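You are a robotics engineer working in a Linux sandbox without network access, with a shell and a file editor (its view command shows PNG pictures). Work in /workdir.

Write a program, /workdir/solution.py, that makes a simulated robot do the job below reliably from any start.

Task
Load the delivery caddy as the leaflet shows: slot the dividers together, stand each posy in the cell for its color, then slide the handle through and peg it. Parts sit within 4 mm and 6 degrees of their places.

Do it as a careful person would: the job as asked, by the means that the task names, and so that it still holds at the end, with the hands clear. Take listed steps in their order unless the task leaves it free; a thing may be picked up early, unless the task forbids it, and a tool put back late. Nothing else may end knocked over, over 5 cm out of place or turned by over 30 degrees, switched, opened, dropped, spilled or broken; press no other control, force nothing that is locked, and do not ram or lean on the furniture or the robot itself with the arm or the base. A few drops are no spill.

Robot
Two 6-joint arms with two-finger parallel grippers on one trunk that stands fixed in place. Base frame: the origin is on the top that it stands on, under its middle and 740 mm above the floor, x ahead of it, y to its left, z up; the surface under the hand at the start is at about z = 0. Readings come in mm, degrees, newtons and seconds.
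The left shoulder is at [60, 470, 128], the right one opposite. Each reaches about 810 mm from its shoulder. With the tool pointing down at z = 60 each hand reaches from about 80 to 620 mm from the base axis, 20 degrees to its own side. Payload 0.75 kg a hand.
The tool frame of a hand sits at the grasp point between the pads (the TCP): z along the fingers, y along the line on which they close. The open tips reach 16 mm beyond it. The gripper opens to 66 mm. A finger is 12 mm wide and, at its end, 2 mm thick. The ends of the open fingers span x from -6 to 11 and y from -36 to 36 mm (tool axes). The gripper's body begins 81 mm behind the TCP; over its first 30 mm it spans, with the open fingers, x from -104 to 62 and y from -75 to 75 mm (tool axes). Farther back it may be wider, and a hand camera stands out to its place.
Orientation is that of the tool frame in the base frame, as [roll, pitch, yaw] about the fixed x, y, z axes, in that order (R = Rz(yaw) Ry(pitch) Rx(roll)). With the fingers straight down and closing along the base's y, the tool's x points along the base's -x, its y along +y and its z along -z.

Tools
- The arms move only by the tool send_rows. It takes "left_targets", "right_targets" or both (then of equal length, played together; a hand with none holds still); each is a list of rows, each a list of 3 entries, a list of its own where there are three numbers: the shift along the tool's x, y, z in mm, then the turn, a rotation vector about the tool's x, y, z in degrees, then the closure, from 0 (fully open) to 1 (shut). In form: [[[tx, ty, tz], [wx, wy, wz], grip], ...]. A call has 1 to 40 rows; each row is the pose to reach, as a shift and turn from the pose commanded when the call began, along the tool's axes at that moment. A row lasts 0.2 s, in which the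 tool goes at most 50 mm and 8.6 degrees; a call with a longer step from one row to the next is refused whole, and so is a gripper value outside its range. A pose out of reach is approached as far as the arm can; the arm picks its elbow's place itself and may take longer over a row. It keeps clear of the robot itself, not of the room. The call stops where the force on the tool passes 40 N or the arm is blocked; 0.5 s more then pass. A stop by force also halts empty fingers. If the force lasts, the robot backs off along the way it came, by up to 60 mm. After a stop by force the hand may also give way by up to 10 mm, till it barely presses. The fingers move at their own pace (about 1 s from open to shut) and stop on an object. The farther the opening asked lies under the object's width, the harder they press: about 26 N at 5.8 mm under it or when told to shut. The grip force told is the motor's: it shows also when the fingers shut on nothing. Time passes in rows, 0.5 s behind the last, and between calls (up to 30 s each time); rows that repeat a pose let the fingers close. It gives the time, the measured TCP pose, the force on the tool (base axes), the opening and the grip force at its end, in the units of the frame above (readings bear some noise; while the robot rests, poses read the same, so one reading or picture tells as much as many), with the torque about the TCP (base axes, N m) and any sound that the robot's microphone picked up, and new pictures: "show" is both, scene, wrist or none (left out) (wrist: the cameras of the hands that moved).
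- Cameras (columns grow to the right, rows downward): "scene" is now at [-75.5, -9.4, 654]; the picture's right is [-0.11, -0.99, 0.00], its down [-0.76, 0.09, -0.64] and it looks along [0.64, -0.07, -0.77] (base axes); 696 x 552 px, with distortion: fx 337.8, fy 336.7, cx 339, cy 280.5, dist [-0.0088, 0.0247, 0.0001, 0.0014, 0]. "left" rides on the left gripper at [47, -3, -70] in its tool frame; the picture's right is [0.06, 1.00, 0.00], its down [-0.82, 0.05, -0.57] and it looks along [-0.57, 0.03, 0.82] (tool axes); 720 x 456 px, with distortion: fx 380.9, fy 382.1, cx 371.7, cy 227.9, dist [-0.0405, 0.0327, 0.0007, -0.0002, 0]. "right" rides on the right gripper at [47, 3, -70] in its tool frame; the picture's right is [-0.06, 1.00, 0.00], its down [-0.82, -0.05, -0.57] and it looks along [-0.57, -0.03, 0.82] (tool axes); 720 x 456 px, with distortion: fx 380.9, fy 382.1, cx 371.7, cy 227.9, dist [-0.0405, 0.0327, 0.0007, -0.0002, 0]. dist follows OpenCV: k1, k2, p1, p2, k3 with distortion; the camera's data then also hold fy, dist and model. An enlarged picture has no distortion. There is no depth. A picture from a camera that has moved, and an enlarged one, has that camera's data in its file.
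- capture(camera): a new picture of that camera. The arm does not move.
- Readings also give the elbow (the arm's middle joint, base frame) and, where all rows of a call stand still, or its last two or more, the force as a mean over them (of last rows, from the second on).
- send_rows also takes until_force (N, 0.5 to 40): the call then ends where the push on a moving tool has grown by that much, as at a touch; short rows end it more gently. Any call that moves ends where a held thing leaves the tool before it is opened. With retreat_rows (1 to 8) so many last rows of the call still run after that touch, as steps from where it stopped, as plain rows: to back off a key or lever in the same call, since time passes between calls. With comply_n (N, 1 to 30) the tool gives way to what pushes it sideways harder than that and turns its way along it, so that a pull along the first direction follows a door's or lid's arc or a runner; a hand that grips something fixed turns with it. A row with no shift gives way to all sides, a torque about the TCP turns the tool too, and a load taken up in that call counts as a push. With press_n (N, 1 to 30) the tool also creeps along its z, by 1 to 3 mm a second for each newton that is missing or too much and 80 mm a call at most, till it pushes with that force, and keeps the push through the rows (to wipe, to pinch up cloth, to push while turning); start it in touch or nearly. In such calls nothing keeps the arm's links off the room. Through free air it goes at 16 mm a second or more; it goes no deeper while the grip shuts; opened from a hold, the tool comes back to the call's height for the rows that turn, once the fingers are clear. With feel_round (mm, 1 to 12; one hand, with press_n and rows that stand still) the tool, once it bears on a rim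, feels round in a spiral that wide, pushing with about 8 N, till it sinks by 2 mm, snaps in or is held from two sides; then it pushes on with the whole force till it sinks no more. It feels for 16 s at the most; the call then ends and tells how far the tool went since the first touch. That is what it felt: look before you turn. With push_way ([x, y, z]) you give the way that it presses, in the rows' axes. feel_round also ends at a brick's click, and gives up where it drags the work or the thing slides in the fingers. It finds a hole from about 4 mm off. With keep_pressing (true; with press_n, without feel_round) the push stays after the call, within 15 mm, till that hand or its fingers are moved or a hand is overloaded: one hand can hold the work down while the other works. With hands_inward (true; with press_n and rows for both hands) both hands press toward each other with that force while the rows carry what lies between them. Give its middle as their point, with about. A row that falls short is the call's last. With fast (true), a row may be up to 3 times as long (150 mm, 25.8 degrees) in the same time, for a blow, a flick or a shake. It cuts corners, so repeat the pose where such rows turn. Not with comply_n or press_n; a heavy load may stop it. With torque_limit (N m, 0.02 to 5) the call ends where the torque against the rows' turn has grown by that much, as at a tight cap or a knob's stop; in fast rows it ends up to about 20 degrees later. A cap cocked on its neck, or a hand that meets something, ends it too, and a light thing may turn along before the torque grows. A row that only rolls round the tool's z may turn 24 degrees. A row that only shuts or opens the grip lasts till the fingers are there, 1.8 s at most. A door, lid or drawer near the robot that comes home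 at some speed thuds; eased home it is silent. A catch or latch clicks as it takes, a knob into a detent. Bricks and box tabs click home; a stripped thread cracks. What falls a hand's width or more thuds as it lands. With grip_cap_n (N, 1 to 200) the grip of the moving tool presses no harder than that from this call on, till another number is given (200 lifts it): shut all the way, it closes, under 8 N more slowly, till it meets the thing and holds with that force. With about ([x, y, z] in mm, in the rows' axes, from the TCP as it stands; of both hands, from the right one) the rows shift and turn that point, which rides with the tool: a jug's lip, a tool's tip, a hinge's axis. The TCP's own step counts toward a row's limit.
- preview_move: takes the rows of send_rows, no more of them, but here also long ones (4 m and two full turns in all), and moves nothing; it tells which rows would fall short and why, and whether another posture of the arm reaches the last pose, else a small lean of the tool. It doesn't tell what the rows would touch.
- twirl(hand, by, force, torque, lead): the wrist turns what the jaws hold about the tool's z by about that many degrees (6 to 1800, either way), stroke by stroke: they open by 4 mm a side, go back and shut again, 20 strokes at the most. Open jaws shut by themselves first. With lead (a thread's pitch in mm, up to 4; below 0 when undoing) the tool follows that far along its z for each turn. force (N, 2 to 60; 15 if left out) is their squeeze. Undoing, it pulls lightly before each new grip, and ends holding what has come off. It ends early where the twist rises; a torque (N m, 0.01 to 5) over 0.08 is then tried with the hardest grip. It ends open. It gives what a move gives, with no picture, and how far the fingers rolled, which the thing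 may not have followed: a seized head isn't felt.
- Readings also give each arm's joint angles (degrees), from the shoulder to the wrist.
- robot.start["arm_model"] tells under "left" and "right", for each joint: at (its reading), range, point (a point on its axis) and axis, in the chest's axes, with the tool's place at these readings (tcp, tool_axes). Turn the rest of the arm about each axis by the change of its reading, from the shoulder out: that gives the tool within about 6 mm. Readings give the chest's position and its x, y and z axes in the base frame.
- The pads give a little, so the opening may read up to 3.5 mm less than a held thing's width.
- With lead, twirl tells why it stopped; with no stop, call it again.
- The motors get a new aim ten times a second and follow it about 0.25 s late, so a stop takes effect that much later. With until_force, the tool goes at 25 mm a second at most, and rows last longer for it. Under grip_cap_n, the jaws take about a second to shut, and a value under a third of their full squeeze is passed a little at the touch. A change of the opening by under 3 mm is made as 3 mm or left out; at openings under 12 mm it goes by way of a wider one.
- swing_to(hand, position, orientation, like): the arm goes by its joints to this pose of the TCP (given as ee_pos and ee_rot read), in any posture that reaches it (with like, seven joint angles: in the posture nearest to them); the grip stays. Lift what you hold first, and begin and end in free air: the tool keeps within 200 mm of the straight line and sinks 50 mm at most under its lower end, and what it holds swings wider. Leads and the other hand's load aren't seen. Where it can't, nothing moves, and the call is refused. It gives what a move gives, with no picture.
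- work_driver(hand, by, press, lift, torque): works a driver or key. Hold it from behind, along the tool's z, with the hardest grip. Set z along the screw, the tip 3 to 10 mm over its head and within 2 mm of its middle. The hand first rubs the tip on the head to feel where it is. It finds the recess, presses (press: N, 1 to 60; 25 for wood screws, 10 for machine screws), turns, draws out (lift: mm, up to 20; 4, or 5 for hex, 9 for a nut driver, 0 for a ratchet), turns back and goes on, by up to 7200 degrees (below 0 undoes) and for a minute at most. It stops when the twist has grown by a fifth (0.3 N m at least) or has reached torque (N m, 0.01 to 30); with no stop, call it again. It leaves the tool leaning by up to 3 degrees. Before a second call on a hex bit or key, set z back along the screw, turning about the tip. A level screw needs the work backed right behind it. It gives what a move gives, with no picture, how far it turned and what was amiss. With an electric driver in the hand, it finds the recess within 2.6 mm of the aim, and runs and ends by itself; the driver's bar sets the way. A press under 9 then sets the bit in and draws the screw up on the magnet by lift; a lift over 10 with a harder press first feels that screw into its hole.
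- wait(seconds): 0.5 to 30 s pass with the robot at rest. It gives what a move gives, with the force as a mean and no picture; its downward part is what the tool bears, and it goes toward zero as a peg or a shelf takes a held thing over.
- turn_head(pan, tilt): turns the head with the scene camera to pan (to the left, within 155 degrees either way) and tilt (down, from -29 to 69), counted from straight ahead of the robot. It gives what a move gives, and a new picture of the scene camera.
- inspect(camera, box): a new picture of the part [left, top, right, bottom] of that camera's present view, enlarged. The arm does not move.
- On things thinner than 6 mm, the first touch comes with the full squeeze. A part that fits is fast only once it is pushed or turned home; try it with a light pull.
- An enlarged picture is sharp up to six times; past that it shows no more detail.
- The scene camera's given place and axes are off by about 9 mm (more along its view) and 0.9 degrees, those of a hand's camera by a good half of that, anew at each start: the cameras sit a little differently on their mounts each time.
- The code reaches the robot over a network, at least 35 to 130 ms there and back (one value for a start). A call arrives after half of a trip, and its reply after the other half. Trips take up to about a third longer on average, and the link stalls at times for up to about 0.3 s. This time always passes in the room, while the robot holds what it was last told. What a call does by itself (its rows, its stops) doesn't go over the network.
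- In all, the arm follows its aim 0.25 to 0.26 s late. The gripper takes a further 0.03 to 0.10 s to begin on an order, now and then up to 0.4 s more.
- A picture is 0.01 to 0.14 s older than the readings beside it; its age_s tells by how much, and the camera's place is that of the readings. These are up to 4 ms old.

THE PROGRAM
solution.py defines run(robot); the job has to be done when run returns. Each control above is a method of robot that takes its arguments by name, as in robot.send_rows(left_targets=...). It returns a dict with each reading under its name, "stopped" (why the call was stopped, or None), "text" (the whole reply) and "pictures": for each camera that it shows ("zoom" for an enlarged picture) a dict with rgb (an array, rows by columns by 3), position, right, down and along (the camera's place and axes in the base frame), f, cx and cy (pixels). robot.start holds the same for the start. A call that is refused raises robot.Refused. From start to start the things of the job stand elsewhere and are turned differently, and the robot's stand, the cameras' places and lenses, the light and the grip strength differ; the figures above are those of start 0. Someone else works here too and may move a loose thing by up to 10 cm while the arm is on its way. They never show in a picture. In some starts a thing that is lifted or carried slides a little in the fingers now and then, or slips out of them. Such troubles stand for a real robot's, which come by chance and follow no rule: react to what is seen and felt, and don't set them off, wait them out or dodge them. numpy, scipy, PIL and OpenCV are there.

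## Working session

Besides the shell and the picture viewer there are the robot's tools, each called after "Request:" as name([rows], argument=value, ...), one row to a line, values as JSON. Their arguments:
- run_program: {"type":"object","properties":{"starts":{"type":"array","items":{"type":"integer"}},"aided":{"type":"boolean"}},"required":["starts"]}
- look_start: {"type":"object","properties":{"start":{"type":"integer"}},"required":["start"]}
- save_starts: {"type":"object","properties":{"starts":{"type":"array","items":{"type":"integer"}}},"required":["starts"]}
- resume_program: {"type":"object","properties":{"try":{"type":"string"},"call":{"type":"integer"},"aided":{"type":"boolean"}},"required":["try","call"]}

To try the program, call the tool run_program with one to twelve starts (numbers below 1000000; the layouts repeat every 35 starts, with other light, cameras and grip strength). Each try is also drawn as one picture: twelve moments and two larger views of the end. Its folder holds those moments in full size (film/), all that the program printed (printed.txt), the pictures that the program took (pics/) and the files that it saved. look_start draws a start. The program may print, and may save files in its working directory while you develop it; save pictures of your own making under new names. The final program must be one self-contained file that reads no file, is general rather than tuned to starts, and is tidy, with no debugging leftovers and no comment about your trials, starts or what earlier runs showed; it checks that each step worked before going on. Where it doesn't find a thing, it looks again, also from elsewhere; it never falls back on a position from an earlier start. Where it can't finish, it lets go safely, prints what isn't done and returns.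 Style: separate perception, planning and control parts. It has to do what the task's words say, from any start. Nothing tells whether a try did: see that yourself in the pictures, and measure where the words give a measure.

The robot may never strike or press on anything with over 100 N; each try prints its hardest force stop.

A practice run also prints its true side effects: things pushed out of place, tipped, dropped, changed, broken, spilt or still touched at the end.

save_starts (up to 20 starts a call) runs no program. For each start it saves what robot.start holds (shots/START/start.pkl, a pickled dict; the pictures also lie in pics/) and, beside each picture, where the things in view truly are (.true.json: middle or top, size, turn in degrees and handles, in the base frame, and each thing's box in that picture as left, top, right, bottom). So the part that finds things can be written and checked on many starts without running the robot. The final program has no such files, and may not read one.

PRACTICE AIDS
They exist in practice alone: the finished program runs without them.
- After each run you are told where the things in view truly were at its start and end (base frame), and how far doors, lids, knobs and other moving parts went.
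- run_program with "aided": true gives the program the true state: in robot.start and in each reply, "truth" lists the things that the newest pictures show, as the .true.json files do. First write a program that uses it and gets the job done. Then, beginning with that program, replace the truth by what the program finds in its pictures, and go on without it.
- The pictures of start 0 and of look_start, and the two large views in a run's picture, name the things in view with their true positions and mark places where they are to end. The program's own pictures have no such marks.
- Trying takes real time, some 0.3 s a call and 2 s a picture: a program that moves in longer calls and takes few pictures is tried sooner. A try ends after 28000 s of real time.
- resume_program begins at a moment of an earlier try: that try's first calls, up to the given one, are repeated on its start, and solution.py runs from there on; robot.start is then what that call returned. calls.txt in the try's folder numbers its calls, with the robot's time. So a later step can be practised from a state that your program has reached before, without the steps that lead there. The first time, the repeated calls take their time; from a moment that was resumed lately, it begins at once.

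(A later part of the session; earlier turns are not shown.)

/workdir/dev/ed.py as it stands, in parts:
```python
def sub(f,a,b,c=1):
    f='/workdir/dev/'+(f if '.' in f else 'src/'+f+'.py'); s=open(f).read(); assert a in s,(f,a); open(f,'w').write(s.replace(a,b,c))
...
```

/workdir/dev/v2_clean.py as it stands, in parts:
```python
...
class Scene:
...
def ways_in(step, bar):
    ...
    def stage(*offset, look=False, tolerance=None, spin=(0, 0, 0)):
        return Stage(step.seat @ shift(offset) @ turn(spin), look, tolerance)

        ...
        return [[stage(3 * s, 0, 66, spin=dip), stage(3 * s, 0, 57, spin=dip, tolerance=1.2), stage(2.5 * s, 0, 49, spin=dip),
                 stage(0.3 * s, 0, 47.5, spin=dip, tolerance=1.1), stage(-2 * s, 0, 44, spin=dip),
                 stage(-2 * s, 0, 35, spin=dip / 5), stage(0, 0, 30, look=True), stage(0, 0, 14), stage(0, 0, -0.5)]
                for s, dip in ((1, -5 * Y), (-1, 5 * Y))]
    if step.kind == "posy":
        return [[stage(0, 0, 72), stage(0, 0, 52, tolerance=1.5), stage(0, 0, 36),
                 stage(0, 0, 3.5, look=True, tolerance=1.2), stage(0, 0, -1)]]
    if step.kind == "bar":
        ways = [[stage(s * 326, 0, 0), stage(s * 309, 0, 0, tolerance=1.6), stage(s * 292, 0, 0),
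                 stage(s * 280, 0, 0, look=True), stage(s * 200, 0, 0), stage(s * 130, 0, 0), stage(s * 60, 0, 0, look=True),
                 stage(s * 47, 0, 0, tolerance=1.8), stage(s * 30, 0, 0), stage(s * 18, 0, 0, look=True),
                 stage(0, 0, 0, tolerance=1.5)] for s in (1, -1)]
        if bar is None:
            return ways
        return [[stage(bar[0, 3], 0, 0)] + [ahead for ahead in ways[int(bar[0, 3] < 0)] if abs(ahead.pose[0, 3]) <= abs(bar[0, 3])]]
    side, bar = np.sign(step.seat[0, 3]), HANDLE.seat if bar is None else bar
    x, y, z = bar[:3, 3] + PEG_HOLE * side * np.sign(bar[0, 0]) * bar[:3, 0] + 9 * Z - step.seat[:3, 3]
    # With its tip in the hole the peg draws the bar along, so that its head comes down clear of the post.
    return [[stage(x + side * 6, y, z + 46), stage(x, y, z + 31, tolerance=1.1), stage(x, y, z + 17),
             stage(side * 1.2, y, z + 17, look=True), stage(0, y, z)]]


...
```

```bash
cd /workdir; cat dev/src/a_geometry.py dev/src/b_kit.py dev/src/c_robot.py; cat dev/ed.py dev/meas.py dev/build.py
```

```text
"""Loads the delivery caddy: dividers, posies, handle bar and pegs, in the leaflet's order.

Lengths are in mm and angles in degrees. Poses are 4x4 matrices in the world frame, which is the
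base frame as the scene camera sees it, levelled so that the table is at z = 0.
"""
import itertools
from collections import namedtuple
from contextlib import suppress

import cv2
import numpy as np
from numpy.linalg import inv, norm
from scipy.ndimage import distance_transform_edt, map_coordinates
from scipy.optimize import least_squares
from scipy.sparse.csgraph import dijkstra
from scipy.spatial import ConvexHull
from scipy.spatial.transform import Rotation

# ======================================================================================
# Geometry
# ======================================================================================
X, Y, Z = np.eye(3)
HANDS = ("left", "right")


class Setback(Exception):
    """A step did not go as planned; the scene has to be looked at again."""


def unit(v):
    v = np.asarray(v, float)
    return v / (norm(v, axis=-1, keepdims=True) + 1e-12)


def shift(*offset):
    pose = np.eye(4)
    pose[:3, 3] = np.ravel(offset)
    return pose


def turn(vector):
    pose = np.eye(4)
    pose[:3, :3] = cv2.Rodrigues(np.radians(np.asarray(vector, float)))[0]
    return pose


def turn_of(pose):
    return Rotation.from_matrix(pose[..., :3, :3]).as_rotvec(degrees=True)


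def twist(six):
    """The pose for a shift (first three numbers) and a rotation vector (last three)."""
    return shift(six[:3]) @ turn(six[3:])


def twist_of(pose):
    return np.concatenate([pose[..., :3, 3], turn_of(pose)], axis=-1)


def apply(pose, points):
    """The points moved by a pose, or by each of many poses."""
    offset = pose[:3, 3] if pose.ndim == 2 else pose[..., None, :3, 3]
    return np.asarray(points, float) @ np.swapaxes(pose[..., :3, :3], -1, -2) + offset


def flat_pose(x, y, yaw=0.0, z=0.0):
    return shift(x, y, z) @ turn(Z * yaw)


def heading(v):
    return np.degrees(np.arctan2(v[1], v[0]))


def between(a, b, fractions):
    """Poses on the straight way from pose a to pose b."""
    way, spin = b[:3, 3] - a[:3, 3], turn_of(inv(a) @ b)
    return np.array([shift(way * f) @ a @ turn(spin * f) for f in fractions])


def prism(polygon, axis, low, high):
    """Corners of a polygon that is drawn out along an axis."""
    return np.vstack([np.insert(np.array(polygon, float), axis, v, 1) for v in (low, high)])


def cuboid(x0, x1, y0, y1, z0, z1):
    return prism([(x0, y0), (x1, y0), (x1, y1), (x0, y1)], 2, z0, z1)


def prism_edges(corners):
    n = len(corners) // 2
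    rims = [(corners[k + i], corners[k + (i + 1) % n]) for k in (0, n) for i in range(n)]
    return rims + [(corners[i], corners[i + n]) for i in range(n)]


def mirrored(half):
    """A polygon from its half with positive first coordinates."""
    return list(half) + [(-a, b) for a, b in reversed(half)]


def circle(radius, z, n=24):
    a = np.arange(n) * 2 * np.pi / n
    return np.c_[radius * np.cos(a), radius * np.sin(a), np.full(n, float(z))]


def ring_edges(points):
    return list(zip(points, np.roll(points, 1, axis=0)))


class Shape:
    """A rigid model: edges for the cameras, convex pieces that hide what is behind them, and
    blocks (while it stands) and balls (x, y, z, radius; while it moves) for keeping clear."""

    def __init__(self, edges, pieces, blocks=(), balls=(), spacing=3.0):
        self.edges = np.reshape(edges, (-1, 2, 3)).astype(float)
        points, tangents = [np.zeros((0, 3))], [np.zeros((0, 3))]
        for a, b in self.edges:
            n = max(1, int(norm(b - a) / spacing))
            points.append(a + np.outer((np.arange(n) + 0.5) / n, b - a))
            tangents.append(np.tile(unit(b - a), (n, 1)))
        self.points, self.tangents = np.vstack(points), np.vstack(tangents)
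        self.pieces = pieces
        self.corners = np.vstack(pieces)
        self.planes = [np.unique(ConvexHull(p).equations.round(4), axis=0) for p in pieces]
        self.blocks, self.balls = np.array(blocks, float), np.array(balls, float)
        reach = self.blocks[:, 3:6] + self.blocks[:, 6:7] * [1, 1, 0] + self.blocks[:, 7:]
        self.low, self.high = (self.blocks[:, :3] - reach).min(0), (self.blocks[:, :3] + reach).max(0)

    def distance(self, points):
        """How far points of its own frame are from the shape; negative inside."""
        def join(a, b):
            return np.hypot(np.maximum(a, 0), np.maximum(b, 0)) + np.minimum(np.maximum(a, b), 0)
        x, y, z = np.moveaxis(np.abs(points[:, None] - self.blocks[:, :3]) - self.blocks[:, 3:6], -1, 0)
        return (join(join(x, y) - self.blocks[:, 6], z) - self.blocks[:, 7]).min(1)

    def edges_from(self, eye):
        return self.points, self.tangents

    def hides(self, points, eye, grown=-0.15):
        """Which points are hidden from the eye; all in the shape's own frame."""
        hidden = np.zeros(len(points), bool)
        for planes in self.planes:
            height = points @ planes[:, :3].T + planes[:, 3] - grown
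            slope = (eye - points) @ planes[:, :3].T
            slope[np.abs(slope) < 1e-9] = 1e-9
            crossing = -height / slope
            enters = np.where(slope < 0, crossing, 0).max(1).clip(0, None)
            leaves = np.where(slope > 0, crossing, 1).min(1).clip(None, 1)
            hidden |= enters < leaves
        return hidden


class TurnedShape(Shape):
    """A shape that is round about its z axis. Its contour and the profiles of its pieces are lists
    of (radius, z). The cameras see its outline, and the rims at the sharp corners of its contour."""

    def __init__(self, contour, sharp, profiles, blocks, balls, spacing):
        pieces = [np.vstack([circle(r, z, 16) for r, z in profile]) for profile in profiles]
        super().__init__([], pieces, blocks, balls)
        self.contour, self.sharp, self.spacing = contour, sharp, spacing

    def edges_from(self, eye):
        points, tangents, spans = [], [], []
        for (r0, z0), (r1, z1) in zip(self.contour, self.contour[1:]):
            cosine = (r0 + (r1 - r0) / (z1 - z0 + 1e-9) * (eye[2] - z0)) / (norm(eye[:2]) + 1e-9)
            spans.append(np.arccos(np.clip(cosine, -1, 1)))     # how far round this flank faces the eye
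            for a in (spans[-1], -spans[-1]) if abs(cosine) < 1 else ():
                out = np.array([np.cos(a), np.sin(a), 0])
                start, way = r0 * out + z0 * Z, (r1 - r0) * out + (z1 - z0) * Z
                n = max(1, int(norm(way) / self.spacing))
                points.append(start + np.outer((np.arange(n) + 0.5) / n, way))
                tangents.append(np.tile(unit(way), (n, 1)))
        for (r, z), below, above in zip(self.contour[1:], spans, spans[1:]):
            rim = circle(r, z, int(6.3 * r / self.spacing))
            around = np.abs(np.arctan2(rim[:, 1], rim[:, 0])).clip(1e-6, 3.14)
            points.append(rim[((around < below) != (around < above)) | ((r, z) in self.sharp)])
            tangents.append(np.cross(Z, points[-1]) / r)
        toward = turn(Z * heading(eye))
        return apply(toward, np.vstack(points)), apply(toward, np.vstack(tangents))


def block(*limits):
    """Middle, half sizes, and by how much it is rounded out sideways and all round."""
    low, high = np.array(limits[::2], float), np.array(limits[1::2], float)
    return np.r_[(low + high) / 2, np.abs(high - low) / 2, 0, 0]


def drum(radius, z0, z1):
    return np.r_[block(0, 0, 0, 0, z0, z1)[:6], radius, 0]


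def globe(radius, z):
    return np.r_[block(0, 0, 0, 0, z, z)[:7], radius]


def fill(limits, radius, spacing):
    """Balls in a cuboid, the outer ones touching its faces."""
    spans = [sorted(limits[i:i + 2]) for i in (0, 2, 4)]
    ticks = [np.linspace(a + radius, b - radius, int(np.ceil((b - a - 2 * radius) / spacing)) + 1)
             if b - a > 2 * radius else [(a + b) / 2] for a, b in spans]
    return [(*centre, radius) for centre in itertools.product(*ticks)]


def boxy_shape(boxes, balls=()):
    return Shape([], [cuboid(*b) for b in boxes], [block(*b) for b in boxes], balls)


# ======================================================================================
# The kit. The caddy's frame has x along it to the robot's right and y across it, away.
# ======================================================================================
FLOOR = 10.0                    # top of the caddy's floor
RIM = 57.0                      # top of its long walls
POST_INNER, POST_OUTER, POST_TOP = 126.0, 136.0, 174.0
PITCH = 63.0                    # from one short divider to the next
ROW = 31.5                      # from the long divider to the middle of a cell
HANDLE_HEIGHT = 152.0
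DIVIDER_HEIGHT = 44.0
BAR_HALF, PEG_HOLE = 168.0, 146.0
SHANK = 26.0
POSY_HEIGHT = 124.0


def caddy_shape():
    edges, pieces, blocks = [], [cuboid(-136, 136, -70, 70, 0, FLOOR)], [block(-136, 136, -70, 70, 0, FLOOR)]
    outline = [(70, 2), (70, RIM), (20, 77), (20, 168), (14, POST_TOP)]
    eye = 9.75
    low, high = HANDLE_HEIGHT - eye, HANDLE_HEIGHT + eye
    for s in (1, -1):
        a, b = s * POST_INNER, s * POST_OUTER
        edges += prism_edges(prism(mirrored(outline), 0, a, b)) + prism_edges(cuboid(a, b, -eye, eye, low, high))
        pieces += [prism(mirrored(outline[:3]), 0, a, b), prism(mirrored([(20, high)] + outline[3:]), 0, a, b),
                   cuboid(a, b, -20, 20, 50, low), cuboid(a, b, eye, 20, 50, 168), cuboid(a, b, -eye, -20, 50, 168),
                   cuboid(-136, 136, s * 62, s * 70, 0, RIM - 0.5)]
        edges += [((-126, s * y, z), (126, s * y, z)) for y, z in ((70, 2), (70, RIM - 0.5), (62, RIM - 0.5), (62, FLOOR))]
        edges += [((a, -62, FLOOR), (a, 62, FLOOR))] + [((a, y, FLOOR), (a, y, RIM)) for y in (62, -62)]
        blocks += [block(a, b, -20, 20, 0, POST_TOP), block(a, b, -70, 70, 0, 66), block(a, b, -45, 45, 0, 77),
                   block(-136, 136, s * 62, s * 70, 0, RIM)]
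    return Shape(edges, pieces, blocks)


def divider_shape(half, notches, up):
    """Its frame is in the middle of the lower edge, x along it. Notches open upward or downward."""
    notched = [(x + dx, z) for x in notches
               for dx, z in ((-4.6, 44), (-2.6, 40), (-2.6, 22), (2.6, 22), (2.6, 40), (4.6, 44))]
    outline = [(x, z if up else 44 - z) for x, z in [(half, 0), (-half, 0), (-half, 44)] + notched + [(half, 44)]]
    cuts = [-half - 2.6] + list(notches) + [half + 2.6]
    pieces = [cuboid(a + 2.6, b - 2.6, -2, 2, 0, 44) for a, b in zip(cuts, cuts[1:])]
    pieces.append(cuboid(-half, half, -2, 2, 0 if up else 44, 22))
    balls = [(x, 0, z, 2) for x in np.linspace(2 - half, half - 2, int(half / 6)) for z in (2, 22, 42)]
    return Shape(prism_edges(prism(outline, 1, -2, 2)), pieces, [block(-half, half, -2, 2, 0, 44)], balls, 2.0)


def bar_shape():
    """Its frame is in its middle, x along it, z along the peg holes."""
    body, tips = (prism(mirrored([(r, -r), (r, r)]), 0, -x, x) for r, x in ((9, BAR_HALF - 9), (6, BAR_HALF)))
    edges = prism_edges(body)[8:] + prism_edges(tips)[:8] + list(zip(body, tips))
    for x, z in itertools.product((PEG_HOLE, -PEG_HOLE), (9, -9)):
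        edges += ring_edges(circle(5.3, z) + x * X)
    balls = [(x, y, z, 3) for x in np.linspace(-165, 165, 25) for y in (6, -6) for z in (6, -6)]
    return Shape(edges, [np.vstack([body, tips])], [block(-BAR_HALF, BAR_HALF, -9, 9, -9, 9)], balls)


def peg_shape():
    """Its frame is under the head; the shank points along -z."""
    head, shank = [(7.9, 0), (7.9, 18.7), (6.4, 20)], [(2.1, -SHANK), (3.9, 5.4 - SHANK), (3.9, 0)]
    return TurnedShape([(0, -SHANK), *shank, *head, (0, 20)], head[:1], [head, shank],
                       [drum(8, 0, 20), drum(4, -SHANK, 0)],
                       [(0, 0, 12, 8), (0, 0, 8, 8), (0, 0, -6, 4), (0, 0, -14, 4), (0, 0, -22, 4)], 1.0)


def posy_shape():
    """Its frame is under the vase."""
    body, neck = [(25.5, 0), (26, 3), (26, 43.3), (14, 60.7)], [(14, 60.7), (14, 77.7)]
    lip, rose = [(14, 77.7), (16, 82)], [(14, 82), (21, 100), (22, 114), (15, POSY_HEIGHT)]
    balls = [(0, 0, 27, 26), (0, 0, 66, 16), (0, 0, 103, 21)] + [(*p, 8) for z in (8, 37) for p in circle(18, z, 10)]
    return TurnedShape([(0, 0), *body, *lip, (0, 82)], lip[1:], [body, neck, lip, rose],
                       [drum(26, 0, 46), drum(19, 0, 54), drum(16, 0, 88), globe(21, 104)], balls, 2.0)


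def rack_shape():
    """Its frame is on the table under its middle, x along the grooves."""
    rails = [(38.6, 49.5), (2.6, 33.4), (-33.4, -2.6), (-49.5, -38.6)]
    boxes = [(-135, 135, a, b, 6, 16) for a, b in rails] + [(-135, 135, -49.5, 49.5, 0, 6)]
    pieces = [cuboid(*box) for box in boxes]
    return Shape([e for p in pieces for e in prism_edges(p)], pieces, [block(*box) for box in boxes], spacing=5.0)


def peg_block_shape():
    box = (-45, 45, -17, 17, 0, 34)
    holes = [edge for x in (24, -24) for edge in ring_edges(circle(5, 34, 12) + x * X)]
    return Shape(prism_edges(cuboid(*box)) + holes, [cuboid(*box)], [block(*box)], fill(box, 5, 25))


SHAPES = {"caddy": caddy_shape(), "long divider": divider_shape(125.5, (-PITCH, 0, PITCH), True),
          "short divider": divider_shape(61.5, (0,), False), "bar": bar_shape(), "peg": peg_shape(),
          "posy": posy_shape(), "rack": rack_shape(), "peg block": peg_block_shape()}
PACKING = [("long divider", shift(0, 36, 6))] + [("short divider", shift(x, y, 6)) for x, y in ((-75, 0), (75, 0), (0, -36))]

BACK_ROW = ("yellow", "pink", "white", "purple")        # from left to right, as on the leaflet
FRONT_ROW = ("pink", "white", "purple", "yellow")

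Step = namedtuple("Step", "name kind colour seat")
HANDLE = Step("the handle", "bar", None, shift(0, 0, HANDLE_HEIGHT))
STEPS = (
    [Step("the long divider", "long divider", None, shift(0, 0, FLOOR))]
    + [Step(f"the {name} short divider", "short divider", None, flat_pose(x, 0, 90, FLOOR))
       for name, x in (("right", PITCH), ("middle", 0), ("left", -PITCH))]
    + [Step(f"the {colours[i]} posy of the {name} row", "posy", colours[i], shift((i - 1.5) * PITCH, y, FLOOR))
       for name, colours, y in (("back", BACK_ROW, ROW), ("front", FRONT_ROW, -ROW)) for i in (0, 1, 3, 2)]
    + [HANDLE]
    + [Step(f"the {name} peg", "peg", None, shift(x, 0, HANDLE_HEIGHT + 8.3))
       for name, x in (("left", -PEG_HOLE), ("right", PEG_HOLE))])


class Thing:
    """Something on the table or in a hand, with the pose in which it was last seen, if any."""

    def __init__(self, kind, pose=None, colour=None, shape=None, carrier=None, seat=None):
        self.kind, self.pose, self.colour = kind, pose, colour
        self.shape = shape or SHAPES[kind]
        self.carrier, self.seat = carrier, seat     # the rack or caddy that it sits in, and its pose there
        self.taken_from = None                      # the pose in which it rested when it was last picked up

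    @property
    def position(self):
        return self.pose[:3, 3]

    @property
    def corners(self):
        return apply(self.pose, self.shape.corners)

    def __str__(self):
        return f"{self.colour} {self.kind}" if self.colour else self.kind


# ======================================================================================
# The robot's model
# ======================================================================================
SHOULDER = np.array([60.0, 470.0, 128.0])
UPPER_ARM, FOREARM, HAND = np.array([59.55, 0.0, 300.0]), 300.0, 199.74
FULL_OPENING = 66.0
PAD_X = 2.5                     # the middle of the pads along the tool's x


def finger_shape(side):
    """Its frame is the tool's, shifted by half the opening. Sections: z, x from, x to, y from, y to."""
    sections = np.array([(16, -3, 8, 0, 2), (-42, -24, 23.5, 5.5, 26), (-55, -28, 28, 6.3, 27.5), (-72, -22, 22, 6.5, 27.5)])
    corners = [[(x, side * y, z) for x in (x0, x1) for y in (y0, y1)] for z, x0, x1, y0, y1 in sections]
    balls, blocks = [], []
    for z in (15, 11, 6, 0, -8, -17, -27, -38, -49, -60):
        x0, x1, y0, y1 = (np.interp(-z, -sections[:, 0], column) for column in sections.T[1:])
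        radius = (y1 - y0) / 2
        balls += [(x, side * (y0 + radius), z, radius) for x in np.linspace(x0 + 0.7 * radius, x1 - 0.7 * radius, 3)]
        blocks.append(block(x0, x1, side * y0, side * y1, z - 11, z + 1))
    return Shape([], [np.array(a + b) for a, b in zip(corners, corners[1:])], blocks, balls)


def hand_shape():
    rail, camera, housing = (-23, 27, -75, 75, -104, -73), (20, 62, -11, 11, -94, -70), (-106, -56, -22, 22, -135, -90)
    neck, wrist = (-58, 20, -19, 19, -135, -100), (-28, 28, -28, 28, -215, -135)
    bracket = (-39, -20, -19, 19, -104, -79)
    balls = (fill(rail, 12, 26) + fill(camera, 12, 20) + fill(housing, 15, 22) + fill(bracket, 13, 20)
             + fill(neck, 22, 36) + fill(wrist, 33, 30))
    return boxy_shape([rail, camera, housing, neck, wrist, bracket], balls)


FINGERS = {side: finger_shape(side) for side in (1, -1)}
HAND_BODY = hand_shape()
FOREARM_BODY = boxy_shape([(-26, 26, -50, 50, -25, 70), (-22, 22, -22, 22, 0, 230), (-30, 30, -32, 32, 200, 320)],
                          fill((0, 0, 0, 0, 60, 330), 38, 45))
UPPER_ARM_BODY = boxy_shape([(-22, 22, -50, 50, -25, 80), (-16, 16, -24, 24, 0, 300), (-22, 80, -48, 48, 250, 325)])
ARM_FOOT = Shape([], [np.vstack([circle(82, z, 16) for z in (0, 90)])], [drum(108, 0, 4), drum(80, 0, 90), drum(60, 0, 260)])
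CAMERA_POLE = Shape([], [np.vstack([circle(56, 0), circle(56, 12)]), cuboid(-150, 34, -32, 32, 0, 60)],
                    [drum(54, 0, 12), block(-60, 34, -32, 32, 0, 60), block(-200, 22, -24, 24, 0, 700)])
# Round its feet the robot refuses to put a hand, going by its own readings.
NO_GO = Shape([], ARM_FOOT.pieces, [block(60, 60, y, y, 0, 80) + drum(96, 0, 0) + globe(18, 0) for y in (470, -470)]
              + [block(-60, 34, -32, 32, 0, 60) + globe(12, 0), drum(66, 0, 20)])


def rotations(axis, degrees):
    c, s = np.cos(np.radians(degrees)), np.sin(np.radians(degrees))
    i, j = (axis + 1) % 3, (axis + 2) % 3
    r = np.zeros(np.shape(degrees) + (4, 4)) + np.eye(4)
    r[..., i, i], r[..., j, j], r[..., i, j], r[..., j, i] = c, c, -s, s
    return r


def pointing(yaw=0.0, lean=0.0):
    """Fingers down with the hand's camera looking toward yaw; a lean swings the tips that way."""
    return rotations(2, yaw) @ rotations(1, -np.asarray(lean)) @ np.diag([-1.0, 1, -1, 1])


def hand_parts(tool, opening):
    fingers = [Thing("finger", tool @ shift(0, side * opening / 2, 0), shape=FINGERS[side]) for side in FINGERS]
    return fingers + [Thing("hand", tool, shape=HAND_BODY)]


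class ArmModel:
    """Kinematics of one arm, with what its camera has shown about the errors of the readings.
    Joint angles and poses may come singly or in arrays."""

    SPREAD = np.array([1, 0.5, 0.5, 2.5, 2.5, 1.5, 4, 4, 9, 1, 1, 1, 18, 14, 6, 0.6, 0.6, 1.2])

    def __init__(self, hand, camera_in_tool):
        self.side = 1 if hand == "left" else -1
        self.shoulder = SHOULDER * (1, self.side, 1)
        self.parked = shift(self.shoulder + (150, 0, 180)) @ pointing()
        self.nominal_camera = camera_in_tool
        self.set_errors(np.zeros(18))

    def set_errors(self, errors):
        """Six joint offsets, then the twists of the camera's mount and of the arm's base."""
        self.errors = errors
        self.camera = self.nominal_camera @ twist(errors[6:12])
        self.base = shift(300, 0, 0) @ twist(errors[12:]) @ shift(-300, 0, 0)

    def chain(self, q):
        """Poses of the upper arm, the forearm and the tool as the robot itself reckons them."""
        q = np.moveaxis(np.asarray(q, float), -1, 0)
        upper = shift(self.shoulder) @ rotations(2, -self.side * q[0]) @ rotations(1, q[1])
        fore = upper @ shift(UPPER_ARM) @ rotations(1, q[2])
        wrist = rotations(2, -self.side * q[3]) @ rotations(1, q[4]) @ rotations(2, -self.side * q[5])
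        return upper, fore, fore @ shift(FOREARM * Z) @ wrist @ shift(HAND * Z)

    def solve(self, tool):
        """Joint angles for tool poses as the robot reckons them; NaN where out of reach."""
        w = tool[..., :3, 3] - tool[..., :3, 2] * HAND - self.shoulder
        upper, crank = norm(UPPER_ARM), np.arctan2(UPPER_ARM[0], UPPER_ARM[2])
        cosine = ((w ** 2).sum(-1) - upper ** 2 - FOREARM ** 2) / (2 * upper * FOREARM)
        bend = np.where(np.abs(cosine) <= 1, np.arccos(np.clip(cosine, -1, 1)), np.nan)
        waist = np.degrees(np.arctan2(w[..., 1], w[..., 0]))
        lift = np.degrees(np.arctan2(norm(w[..., :2], axis=-1), w[..., 2]) - crank
                          - np.arctan2(FOREARM * np.sin(bend), upper + FOREARM * cosine))
        bend = np.degrees(bend + crank)
        m = np.swapaxes(rotations(2, waist) @ rotations(1, lift + bend), -1, -2) @ tool
        roll, spin = np.arctan2(m[..., 1, 2], m[..., 0, 2]), np.arctan2(m[..., 2, 1], -m[..., 2, 0])
        pitch = np.arccos(np.clip(m[..., 2, 2], -1, 1))
        return np.stack([-self.side * waist, lift, bend, *np.degrees([-self.side * roll, pitch, -self.side * spin])], -1)

    def tool(self, q):
        """Where the tool truly is at these joint readings."""
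        return self.base @ self.chain(q + self.errors[:6])[2]

    def joints(self, pose):
        """The joint readings at which the tool truly is at the pose."""
        return self.solve(inv(self.base) @ pose) - self.errors[:6]

    def joints_of_picture(self, told_camera):
        return self.solve(told_camera @ inv(self.nominal_camera))

    def parts(self, q, opening):
        """Fingers, hand, forearm and upper arm, each as a thing."""
        upper, fore, tool = (self.base @ link for link in self.chain(q + self.errors[:6]))
        return hand_parts(tool, opening) + [Thing("forearm", fore, shape=FOREARM_BODY),
                                            Thing("upper arm", upper, shape=UPPER_ARM_BODY)]

    def foot(self):
        return Thing("foot", self.base @ shift(self.shoulder * [1, 1, 0]), shape=ARM_FOOT)

    def friction(self, q):
        """Middle and half width of the band of (command - reading) in which each joint rests."""
        _, fore, tool = self.chain(q)
        out = rotations(2, -self.side * np.asarray(q)[..., 0])[..., :3, 0]
        masses = fore[..., :3, 3], (tool @ [0, 0, -HAND, 1])[..., :3], (tool @ [0, 0, 95 - HAND, 1])[..., :3]
        e, w, g = (((p - self.shoulder) * out).sum(-1) / 100 for p in masses)
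        shoulder_load, elbow_load = 0.87 * e + 0.48 * w + 0.74 * g, 0.48 * (w - e) + 0.74 * (g - e)
        middle, half = np.zeros(np.shape(q)), np.ones(np.shape(q)) * [0.17, 0.48, 0.17, 0.16, 0.21, 0.12]
        middle[..., 1], middle[..., 2] = -0.2 - 0.16 * shoulder_load, -0.125 * elbow_load
        half[..., 1] += 0.097 * np.abs(shoulder_load)
        half[..., 2] += 0.092 * np.abs(elbow_load)
        return middle, half
def sub(f,a,b,c=1):
    f='/workdir/dev/'+(f if '.' in f else 'src/'+f+'.py'); s=open(f).read(); assert a in s,(f,a); open(f,'w').write(s.replace(a,b,c))
def cut(f,a,b,new):
    """replace from the start of a up to the start of b (None: the end)"""
    f='/workdir/dev/'+(f if '.' in f else 'src/'+f+'.py'); s=open(f).read(); i=s.index(a); j=len(s) if b is None else s.index(b,i+1); open(f,'w').write(s[:i]+new+s[j:])
"""lines: start  caddy x y yaw | long x y yaw | 3 shorts x y yaw | 8 posies x y | bar x y yaw | 2 pegs x y"""
import sys,numpy as np
COL='pink white purple yellow yellow pink white purple'.split()
CELLS=[(c,(i-1.5)*63,y) for row,y in (('yellow pink white purple',31.5),('pink white purple yellow',-31.5)) for i,c in enumerate(row.split())]
for l in sys.stdin:
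    v=list(map(float,l.replace('|',' ').split())); n=int(v[0]); c=np.array(v[1:3]); yaw=v[3]-180*(v[3]>0); a=np.radians(yaw)
    R=np.array([[np.cos(a),np.sin(a)],[-np.sin(a),np.cos(a)]]); loc=lambda p:R@(np.array(p[:2])-c); turn=lambda t,w:abs((t-yaw-w+90)%180-90)
    D=np.reshape(v[4:16],(4,3)); P=np.reshape(v[16:32],(8,2)); B=v[32:35]; G=np.reshape(v[35:39],(2,2)); N=np.linalg.norm
    div=[N(loc(D[0]))]+[N(p-(x,0)) for p,x in zip(sorted(map(loc,D[1:]),key=lambda p:p[0]),(-63,0,63))]
    best=[min((N(loc(p)-(x,y)),i) for i,(k,x,y) in enumerate(CELLS) if k==col) for p,col in zip(P,COL)]
    peg=[N(p-(x,0)) for p,x in zip(sorted(map(loc,G),key=lambda p:p[0]),(-146,146))]
    ang=max([turn(D[0,2],0),turn(B[2],0)]+[turn(d[2],90) for d in D[1:]]); worst=max(div+peg+[b[0] for b in best]+[N(loc(B))])
    print(n,f'div {max(div):.1f} posy {max(best)[0]:.1f} bar {N(loc(B)):.1f} peg {max(peg):.1f} turn {ang:.0f}','OK' if worst<4 and ang<6 and len({b[1] for b in best})==8 else 'BAD',' bar x',loc(B)[0].round(1))
import glob,sys
src=''.join(open(f).read() for f in sorted(glob.glob('/workdir/dev/src/*.py')))
open('/workdir/dev/sol.py','w').write(src)
extra=''.join('\n\n'+open(f).read() for f in sys.argv[1:])
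open('/workdir/solution.py','w').write(src+extra)
```

```bash
cd /workdir; sed -n '1,51p;119,406p' dev/src/g_plan.py
```

```text
# ======================================================================================
# Planning: how each part can be held and how it goes in
# ======================================================================================
Grips = namedtuple("Grips", "poses widths prices symmetries force lift")
Stage = namedtuple("Stage", "pose look tolerance")
Offers = namedtuple("Offers", "prices postures")    # of holding a thing, for each symmetry and grip
Pick = namedtuple("Pick", "arm grip width")
Insert = namedtuple("Insert", "arm stages")
Lay = namedtuple("Lay", "arm pose")
HandOver = namedtuple("HandOver", "arm pose pick")


def grip(point, lean, overhang, roll=0.0):
    """The tool's pose in a thing's frame, the fingertips reaching past the point by the overhang."""
    return shift(point) @ turn(X * roll) @ pointing(0, lean) @ shift(-PAD_X, 0, overhang - 16)


def grips_from(entries, symmetries, force, lift):
    """From (pose, width, price) entries; lift is how far the thing is first raised straight up."""
    return Grips(*(np.array(column) for column in zip(*entries)), symmetries, force, lift)


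def divider_grips(places):
    upright = [(grip((x, 0, 34), lean, 8), 4, abs(x) / 100 + (lean / 60) ** 2)
               for x in places for lean in range(-30, 61, 15)]
    flat = [(grip((x, 0, 22), lean, 0.5, roll), DIVIDER_HEIGHT, 3 + abs(x) / 100 + abs(lean) / 20)
            for x in places for lean in (0, 20) for roll in (90, -90)]
    return grips_from(upright + flat, rotations(2, [0, 180]), 200, 50)


GRIPS = {
    "long divider": divider_grips((-84, -42, -21, 21, 42, 84)),
    "short divider": divider_grips((-36, -24, 24, 36)),
    "posy": grips_from([(grip((0, 0, 69.5), lean, 8), 28, price) for lean, price in
                        ((0, 1.0), (45, 0), (55, 0), (65, 0.1), (80, 0.3))], rotations(2, range(0, 360, 10)), 20, 50),
    "bar": grips_from([(grip((x, 0, 0), lean, 5), 18, (lean / 60) ** 2) for x in (153, -153) for lean in range(-30, 46, 15)],
                      np.array([turn(180 * axis) for axis in (0 * X, X, Y, Z)]), 200, 35),
    "peg": grips_from([(grip((0, 0, 11), side * lean, 4), 16, 0.2 * (side < 0)) for lean in range(50, 131, 10) for side in (1, -1)]
                      + [(grip((0, 0, -3), 0, 4, roll), SHANK + 20, 4) for roll in (90, -90)], rotations(2, range(0, 360, 10)), 20, 22),
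    "peg block": grips_from([(turn(Z * yaw) @ grip((x, 0, 27), lean, 5), 34, 0) for yaw in (0, 180)
                             for x in (-30, 0, 30) for lean in range(-30, 61, 15)], rotations(2, [0]), 20, 35),
}


def standoff(thing, grips):
    """How far behind each grip the open hand is clear of the thing, and stops to look."""
    return np.where((thing.kind == "posy") & (grips[..., 2, 2] < -0.9), 80.0, 55.0)


class Planner:
    """Chooses arms, grips and routes in the scene as it was last seen."""

    DETOUR = 3.0                # the price of setting a thing down or handing it over on the way
    SLIP = 0.12                 # how far a carried thing may swing in the fingers, in radians
    ROOM = np.array([18.0, 20.0, 140.0])    # kept in transit from things, from clutter and from the table

    def __init__(self, rig, scene):
        self.rig, self.scene, self.random = rig, scene, np.random.default_rng(0)

    def obstacles(self, but=None):
        return self.rig.fixtures() + [thing for thing in self.scene.things if thing is not but]

    def gaps(self, arm, q, opening, obstacles, load=None):
        """Gaps of the arm at these joints to the obstacles, to unknown clutter and to the table."""
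        upper, fore, tool = (arm.model.base @ link for link in arm.model.chain(q + arm.model.errors[:6]))
        centres, radii = hand_balls(opening)
        own = clearance(apply(arm.model.chain(q)[2], centres), radii, [Thing("no go", np.eye(4), shape=NO_GO)])
        if load:
            carried = apply(arm.hold, load.shape.balls[:, :3])
            swollen = load.shape.balls[:, 3] + self.SLIP * norm(carried, axis=1)
            upper_arm = Thing("upper arm", np.eye(4), shape=UPPER_ARM_BODY)
            own = np.minimum(own, clearance(apply(inv(upper) @ tool, carried), swollen, [upper_arm]))
            centres, radii = np.vstack([centres, carried]), np.r_[radii, swollen]
        centres = np.concatenate([apply(tool, centres), apply(fore, FOREARM_BODY.balls[:, :3])], axis=-2)
        radii = np.r_[radii, FOREARM_BODY.balls[:, 3]]
        return np.stack([np.minimum(clearance(centres, radii, obstacles), own),
                         (self.scene.clutter.distance(centres) - radii).min(-1), (centres[..., 2] - radii).min(-1)], -1)

    def offers(self, arm, thing, poses, grips, widths):
        """What it costs to take the thing through the poses, the open hand coming or going at the last."""
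        carried = np.array(poses) @ (GRIPS[thing.kind].symmetries[:, None] @ grips)[:, :, None]
        backed = carried[:, :, -1:] @ np.array([[shift(-f * far * Z) for f in (0.33, 0.66, 1)] for far in standoff(thing, grips)])
        paths = np.concatenate([carried, backed], axis=2)
        q, slant = arm.model.joints(paths), np.abs(paths[..., -1, 2, 1])
        prices = (strain(q) + sum(4 * np.exp(-(norm(q - stop, axis=-1) / 25) ** 2) for stop in arm.stops)).max(-1) + 8 * slant
        fit = np.isfinite(prices) & (np.ptp(q, axis=-2).max(-1) < 100) & ((paths @ [0, 0, -100, 1])[..., 2].min(-1) > 50)
        fit &= slant < 0.6 + paths[..., -1, 2, 3] / 800
        prices[~fit] = np.inf
        if fit.any():
            opening = np.broadcast_to(open_for(widths), fit.shape)[fit][:, None]
            things, clutter, table = self.gaps(arm, q[fit], opening, self.obstacles(but=thing)).min(1).T
            crowding = 4 * np.exp(-things.clip(-3, None) / 3) + (10 - clutter).clip(0, None) / 8
            prices[fit] += np.where((things > -2) & (table > -1), crowding + 6 * (things < 0.5), np.inf)
        return Offers(prices, np.nan_to_num(q[:, :, 0]))

    def lift(self, thing):
        """The shift by which the thing is first raised; a threaded bar stays in its posts."""
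        return shift((0 if thing is self.scene.bar and self.scene.threaded_bar() is not None else GRIPS[thing.kind].lift) * Z)

    def rest_offers(self, arm, thing, pose, grips, widths):
        return self.offers(arm, thing, [self.lift(thing) @ pose, pose], grips, widths)

    def way_offers(self, arm, thing, ways, grips, widths):
        """The offers of all the ways, one after the other."""
        offers = [self.offers(arm, thing, [self.scene.caddy.pose @ stage.pose for stage in way[:-1:2] + way[-1:]], grips, widths)
                  for way in ways]
        return Offers(*(np.vstack(column) for column in zip(*offers)))

    def free_spots(self, thing):
        """Poses in which the thing can rest on bare table between the arms, well spread."""
        rest = LOOKS[thing.kind].rests[0]
        yaws = [0] if thing.kind == "posy" else range(0, 360, 45)
        places = np.array(list(itertools.product(range(100, 480, 15), range(-240, 241, 15))))
        poses = np.array([[flat_pose(x, y, yaw) @ rest for yaw in yaws] for x, y in places])
        centres, radii = apply(poses, thing.shape.balls[:, :3]), thing.shape.balls[:, 3]
        room = np.minimum(clearance(centres, radii, self.obstacles(but=thing), 40.0),
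                          (self.scene.clutter.distance(centres) - radii).min(-1))
        merit, chosen = room.max(1) - 0.1 * np.abs(places[:, 1]) - 0.05 * np.abs(places[:, 0] - 180), []
        for i in np.argsort(-merit):
            if len(chosen) < (10 if thing.kind == "posy" else 4) and all(norm(places[i] - places[j]) > 70 for j in chosen):
                chosen.append(i)
        return poses[chosen][room[chosen] > 12]

    def resting_place(self, arm):
        """Where the arm can set down what it holds: in its old place, or else on bare table."""
        thing = arm.held
        for spot in [thing.taken_from, *self.free_spots(thing)]:
            prices = self.rest_offers(arm, thing, spot, inv(arm.hold)[None], np.array([arm.opening])).prices
            if np.isfinite(prices).any():
                return spot @ GRIPS[thing.kind].symmetries[prices.argmin()]
        return thing.taken_from

    def next_move(self, thing, ways, directly=True):
        """The price of bringing the thing to the end of one of the ways, and the first move of that."""
        grips, arms = GRIPS[thing.kind], list(self.rig.arms.values())
        holder = next((arm for arm in arms if arm.held is thing), None)
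        if holder:
            poses, widths = inv(holder.hold)[None], np.array([holder.opening])
            starts = {holder: Offers(np.zeros((1, 1)), holder.q[None, None])}
        else:
            poses, widths = grips.poses, grips.widths
            starts = self.pickups(thing, thing.pose, arms)
        options = [(np.inf, None, None)]
        for arm, start in starts.items() if directly else ():
            price, (s, e, g) = cheapest_carry(start, self.way_offers(arm, thing, ways, poses, widths))
            way, symmetry = ways[e // len(grips.symmetries)], grips.symmetries[e % len(grips.symmetries)]
            options.append((price, (s, g), Insert(arm, [stage._replace(pose=stage.pose @ symmetry) for stage in way])))
        if starts and min(option[0] for option in options) > min(s.prices.min() for s in starts.values()) + self.DETOUR:
            ends = {arm: self.way_offers(arm, thing, ways, grips.poses, grips.widths) for arm in arms}
            detours = self.hand_overs if "divider" in thing.kind else self.stopovers
            if any(np.isfinite(end.prices).any() for end in ends.values()):
                options += detours(thing, starts, poses, widths, ends)
        price, index, move = min(options, key=lambda option: option[0])
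        if move and not holder:
            move = Pick(move.arm, grips.symmetries[index[0]] @ poses[index[1]], widths[index[1]])
        return price, move

    def pickups(self, thing, pose, arms):
        """The offers of those arms that can take the thing from a resting pose."""
        grips = GRIPS[thing.kind]
        offers = {arm: self.rest_offers(arm, thing, pose, grips.poses, grips.widths) for arm in arms}
        return {arm: Offers(o.prices + grips.prices, o.postures) for arm, o in offers.items() if np.isfinite(o.prices).any()}

    def busy_parts(self, thing, move):
        """The arm's parts and the thing, at each of the poses between which the move takes place."""
        model, hold = move.arm.model, inv(move.grip) if isinstance(move, Pick) else move.arm.hold
        if isinstance(move, Insert):
            poses = [self.scene.caddy.pose @ move.stages[i].pose for i in (0, -1)]
        else:
            poses = [shift(z * Z) @ (thing if isinstance(move, Pick) else move).pose for z in (0, 60)]
        return [part for pose in poses for part in
                [Thing(thing.kind, pose)] + model.parts(model.joints(pose @ inv(hold)), FULL_OPENING) if np.isfinite(part.pose).all()]

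    def stopovers(self, thing, starts, poses, widths, ends):
        """Options of setting the thing down where it can be taken anew."""
        able = [arm for arm, end in ends.items() if np.isfinite(end.prices).any()]
        for spot in self.free_spots(thing):
            onward = min([20.0] + [cheapest_carry(again, ends[arm])[0] for arm, again in self.pickups(thing, spot, able).items()])
            for arm, start in starts.items():
                price, (s, e, g) = cheapest_carry(start, self.rest_offers(arm, thing, spot, poses, widths))
                yield price + onward + self.DETOUR, (s, g), Lay(arm, spot @ GRIPS[thing.kind].symmetries[e])

    def hand_overs(self, thing, starts, poses, widths, ends):
        """Options of passing the thing to the other hand, high above the table."""
        grips = GRIPS[thing.kind]
        # A hand that will have to give the thing back should leave as much of it free as it can.
        giving_back = 40 - np.abs(grips.poses @ [0, 0, -100, 1])[:, 0] / 6
        for (giver, start), yaw, roll in itertools.product(starts.items(), range(0, 180, 30), (0, 60, -60)):
            taker, station = self.rig.other(giver), flat_pose(240, 0, yaw, 260) @ turn(X * roll)
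            given = self.offers(giver, thing, [station], poses, widths).prices + start.prices.min(0)
            taken = (self.offers(taker, thing, [station], grips.poses, grips.widths).prices
                     + np.minimum(ends[taker].prices.min(0), giving_back) + grips.prices)
            totals = given[:, :, None, None] + taken
            for index in np.argsort(totals, axis=None)[:min(150, np.isfinite(totals).sum())]:
                s, g, t, h = np.unravel_index(index, totals.shape)
                first, second = grips.symmetries[s] @ poses[g], grips.symmetries[t] @ grips.poses[h]
                centres, radii = hand_balls(open_for(grips.widths[h]))
                if clearance(apply(second, centres), radii, hand_parts(first, open_for(widths[g]))) > 12:
                    pick = Pick(taker, inv(grips.symmetries[s]) @ second, grips.widths[h])
                    yield (totals[s, g, t, h] + self.DETOUR, (start.prices[:, g].argmin(), g),
                           HandOver(giver, station @ grips.symmetries[s], pick))
                    break

    def pick_price(self, thing):
        return min([np.inf] + [offers.prices.min() for offers in self.pickups(thing, thing.pose, self.rig.arms.values()).values()])

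    def room_for(self, peg, block):
        """The moves, if any are needed, that shift the peg block a little so that the peg can be taken."""
        grips, home, balls = GRIPS[block.kind], block.pose, block.shape.balls
        options = [(self.pick_price(peg), ())]
        starts = self.pickups(block, home, self.rig.arms.values()) if options[0][0] > 2 * self.DETOUR else {}
        for (arm, start), offset, spin in itertools.product(starts.items(), circle(42, 0, 24), (-18, 0, 18)):
            spot = shift(offset) @ home @ turn(Z * spin)
            if clearance(apply(spot, balls[:, :3]), balls[:, 3], self.obstacles(but=block)) > 4:
                price, (_, _, g) = cheapest_carry(start, self.rest_offers(arm, block, spot, grips.poses, grips.widths))
                block.pose = spot
                options.append((price + self.pick_price(peg) + self.DETOUR, (Pick(arm, grips.poses[g], grips.widths[g]), Lay(arm, spot))))
                block.pose = home
        return min(options, key=lambda option: option[0])[1]

    def viewpoints(self, arm, target, distances, yaws=(-180, 180), leans=(-20, 45), spins=(-150, 150)):
        """Postures, well clear of everything, in which the hand's camera sees the target past the fingers."""
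        sight = unit([-0.33, 0, 0.94])
        yaw, lean, spin, distance = np.random.default_rng(0).uniform(*zip(yaws, leans, spins, distances), (1000, 4)).T
        poses = pointing(yaw, lean) @ np.array([turn(sight * angle) for angle in spin])
        poses[:, :3, 3] = target - np.einsum("nij,nj->ni", poses[:, :3, :3], arm.model.camera[:3, 3] + np.outer(distance, sight))
        q = arm.model.joints(poses)
        q = q[strain(q) < 0.5]
        return q[(self.gaps(arm, q, FULL_OPENING, self.obstacles()) >= (25, 30, 200)).all(1)] if len(q) else q

    def lookout(self, arm, busy):
        """A posture on the arm's own side from which its camera sees the caddy, well away from
        the other arm and the busy parts."""
        target, busy = self.scene.caddy.position.round(-1) + 80 * Z, [*busy, *self.rig.other(arm).parts()]
        q = self.viewpoints(arm, target, (430, 540), np.sort(np.multiply((-45, -100), arm.model.side)), (15, 42), (0, 0))
        centres, radii = hand_balls(FULL_OPENING)
        aside = (arm.model.tool(q)[:, :3, 3] - target) * (1, arm.model.side, 1)
        q = q[np.argsort(strain(q) + norm(aside - (-150, 310, 220), axis=1) / 100)]
        return next((joints for joints in q if clearance(apply(arm.model.tool(joints), centres), radii, busy, 99.0) > 80),
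                    arm.model.joints(arm.model.parked))

    def searching_postures(self):
        """Arms and postures that show the table from near by, first where the scene camera can't see it."""
        places = lattice(range(60, 661, 20), range(-480, 621, 20), [8])
        places = places[self.scene.clutter.distance(places + 120 * Z) > 0]
        places = places[clearance(places[:, None], 0.0, self.obstacles()) > 5]
        interest = np.where(self.rig.lens("scene").shows(places, self.obstacles()), 1.0, 8.0)
        nearby = norm(places[:, None] - places, axis=2) < 150
        for _ in range(10):
            middle = np.argmax(nearby @ interest)
            options = []
            for arm in self.rig.arms.values():
                for q in self.viewpoints(arm, places[middle], (320, 430))[:12]:
                    lens = self.rig.lens(arm.hand, q)
                    options.append((lens.shows(places, self.obstacles()) & (norm(places - lens.eye, axis=1) < 480), arm, q))
            interest[nearby[middle]] *= 0.6
            if options:
                shown, arm, q = max(options, key=lambda option: interest @ option[0])
                interest[shown] *= 0.05
                yield arm, q

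    def leg(self, arm, a, b):
        """Joint readings from a to b, a thing in the hand staying as high and as upright as at the ends."""
        fractions = np.linspace(0, 1, int(np.abs((b - a) * [1, 1, 1, 0.5, 0.5, 0.5]).max() / 1.2) + 3)
        q = a + np.outer(fractions, b - a)
        if arm.held and arm.held.kind != "peg":
            poses = arm.model.tool(q)
            poses[:, 2, 3] = np.linspace(poses[0, 2, 3], poses[-1, 2, 3], len(q))
            up = (poses @ arm.hold)[:, :3, 2]
            wanted = unit(up[0] + np.outer(fractions, up[-1] - up[0]))
            swing = unit(np.cross(up, wanted)) * np.arccos((up * wanted).sum(1).clip(-1, 1))[:, None]
            poses[:, :3, :3] = Rotation.from_rotvec(swing).as_matrix() @ poses[:, :3, :3]
            q = arm.model.joints(poses)
        return q

    def route(self, arm, goal):
        """Legs from where the arm is to the goal's joint readings, by a lazily checked roadmap."""
        ends = np.array([arm.q, goal])
        if np.isnan(ends).any():
            raise Setback(f"a pose is out of the {arm.hand} arm's reach")
        obstacles = self.obstacles(but=arm.held) + self.rig.other(arm).parts()
        opening = max(arm.opening, FULL_OPENING * (1 - arm.closure))
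        end_gaps, end_places = self.gaps(arm, ends, opening, obstacles, arm.held), arm.model.tool(ends)[:, :3, 3]
        steepest = max(120, ends[:, 4].max() + 1)

        def clear(q, care):
            if np.isnan(q).any() or np.abs(np.diff(q, axis=0)).max() > 12 or not 8 < q[:, 4].min() <= q[:, 4].max() < steepest:
                return False
            away = norm(arm.model.tool(q)[:, None, :3, 3] - end_places, axis=2)[..., None]
            needed = np.minimum((end_gaps - 2 + away * [0.08, 0.1, 0.6] * care).min(1), self.ROOM * care)
            return all((self.gaps(arm, q[::n], opening, obstacles, arm.held) >= needed[::n]).all() for n in (7, 1))

        along = arm.model.tool(np.nan_to_num(self.leg(arm, *ends)))
        anchors = along[np.linspace(0, len(along) - 1, 5).astype(int)]
        anchors[:, :3, 3] = 0
        anchors = list(zip(np.linspace(*end_places, 5), anchors))
        sway = (0, 0, 30) if arm.held and arm.held.kind == "posy" else (18, 18, 25)
        for care, scattered, stride in ((1.0, 8, 1000), (1.0, 30, 60), (0.7, 50, 30), (0.4, 80, 20)):
            lifts = [shift(place + z * Z) @ pose for place, pose in anchors for z in (40, 80, 130, 190)]
            lifts += [shift(place) @ pose @ shift(-70 * Z) for place, pose in anchors]
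            lifts += [shift(place + self.random.uniform((-150, -120, 20), (80, 120, 270))) @ turn(self.random.normal(0, sway)) @ pose
                      for place, pose in anchors * scattered]
            nodes = arm.model.joints(np.array(lifts))
            nodes = nodes[np.isfinite(strain(nodes))]
            nodes = np.vstack([ends] + [q for q in nodes if clear(np.array([q, q]), care)])
            lengths = norm((nodes[:, None] - nodes) * [1, 1, 1, 0.5, 0.5, 0.4], axis=2)
            lengths, legs = 12 + lengths + lengths ** 2 / stride, {}
            for _ in range(100 + 5 * scattered):
                reached, before = dijkstra(lengths, indices=0, return_predecessors=True)
                if np.isinf(reached[1]):
                    break
                hops, node = [], 1
                while node:
                    hops, node = [(before[node], node)] + hops, before[node]
                for i, j in [hop for hop in hops if hop not in legs]:
                    legs[i, j] = self.leg(arm, nodes[i], nodes[j])
                    if not clear(legs[i, j], care):
                        lengths[i, j] = lengths[j, i] = np.inf
                        break
                else:
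                    return [legs[hop] for hop in hops]
        raise Setback(f"there is no clear route for the {arm.hand} arm")


def open_for(width):
    """The opening with which the fingers come to a grip of that width, and leave it."""
    return np.interp(width, (4, 16, 18, 28, 46), (21, 29, 35, 51, 62))


def cheapest_carry(start, end):
    """The least price of carrying a thing from one set of offers to another, much turning being
    dear; and the index of its start, of its end and of its grip."""
    def windings(q):
        return np.stack([q[..., 5] + 0.8 * q[..., 3] - q[..., 0], 0.8 * q[..., 3]], -1) / 160

    prices = start.prices[:, None] + end.prices + ((windings(start.postures)[:, None] - windings(end.postures)) ** 2).sum(-1)
    return prices.min(), np.unravel_index(prices.argmin(), prices.shape)
```

```bash
cd /workdir/dev; cat > _e.py <<'E'
from ed import *
sub('g_plan',"stage(s * 309, 0, 0, tolerance=1.6)","stage(s * 309, 0, 0, look=True, tolerance=1.6)")
sub('g_plan',"stage(side * 1.2, y, z + 17, look=True)","stage(side * 0.7, y, z + 17, look=True)")
E
python3 _e.py && python3 build.py && cd .. && diff solution.py dev/v2_clean.py; python3 -c "import ast;ast.parse(open('/workdir/solution.py').read())"; cp solution.py dev/v3_clean.py; md5sum solution.py
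```

```text
1205c1205
<         ways = [[stage(s * 326, 0, 0), stage(s * 309, 0, 0, look=True, tolerance=1.6), stage(s * 292, 0, 0),
---
>         ways = [[stage(s * 326, 0, 0), stage(s * 309, 0, 0, tolerance=1.6), stage(s * 292, 0, 0),
1216c1216
<              stage(side * 0.7, y, z + 17, look=True), stage(0, y, z)]]
---
>              stage(side * 1.2, y, z + 17, look=True), stage(0, y, z)]]
79335b2cdcc4fed8f2feb1dc4374401f  solution.py
```

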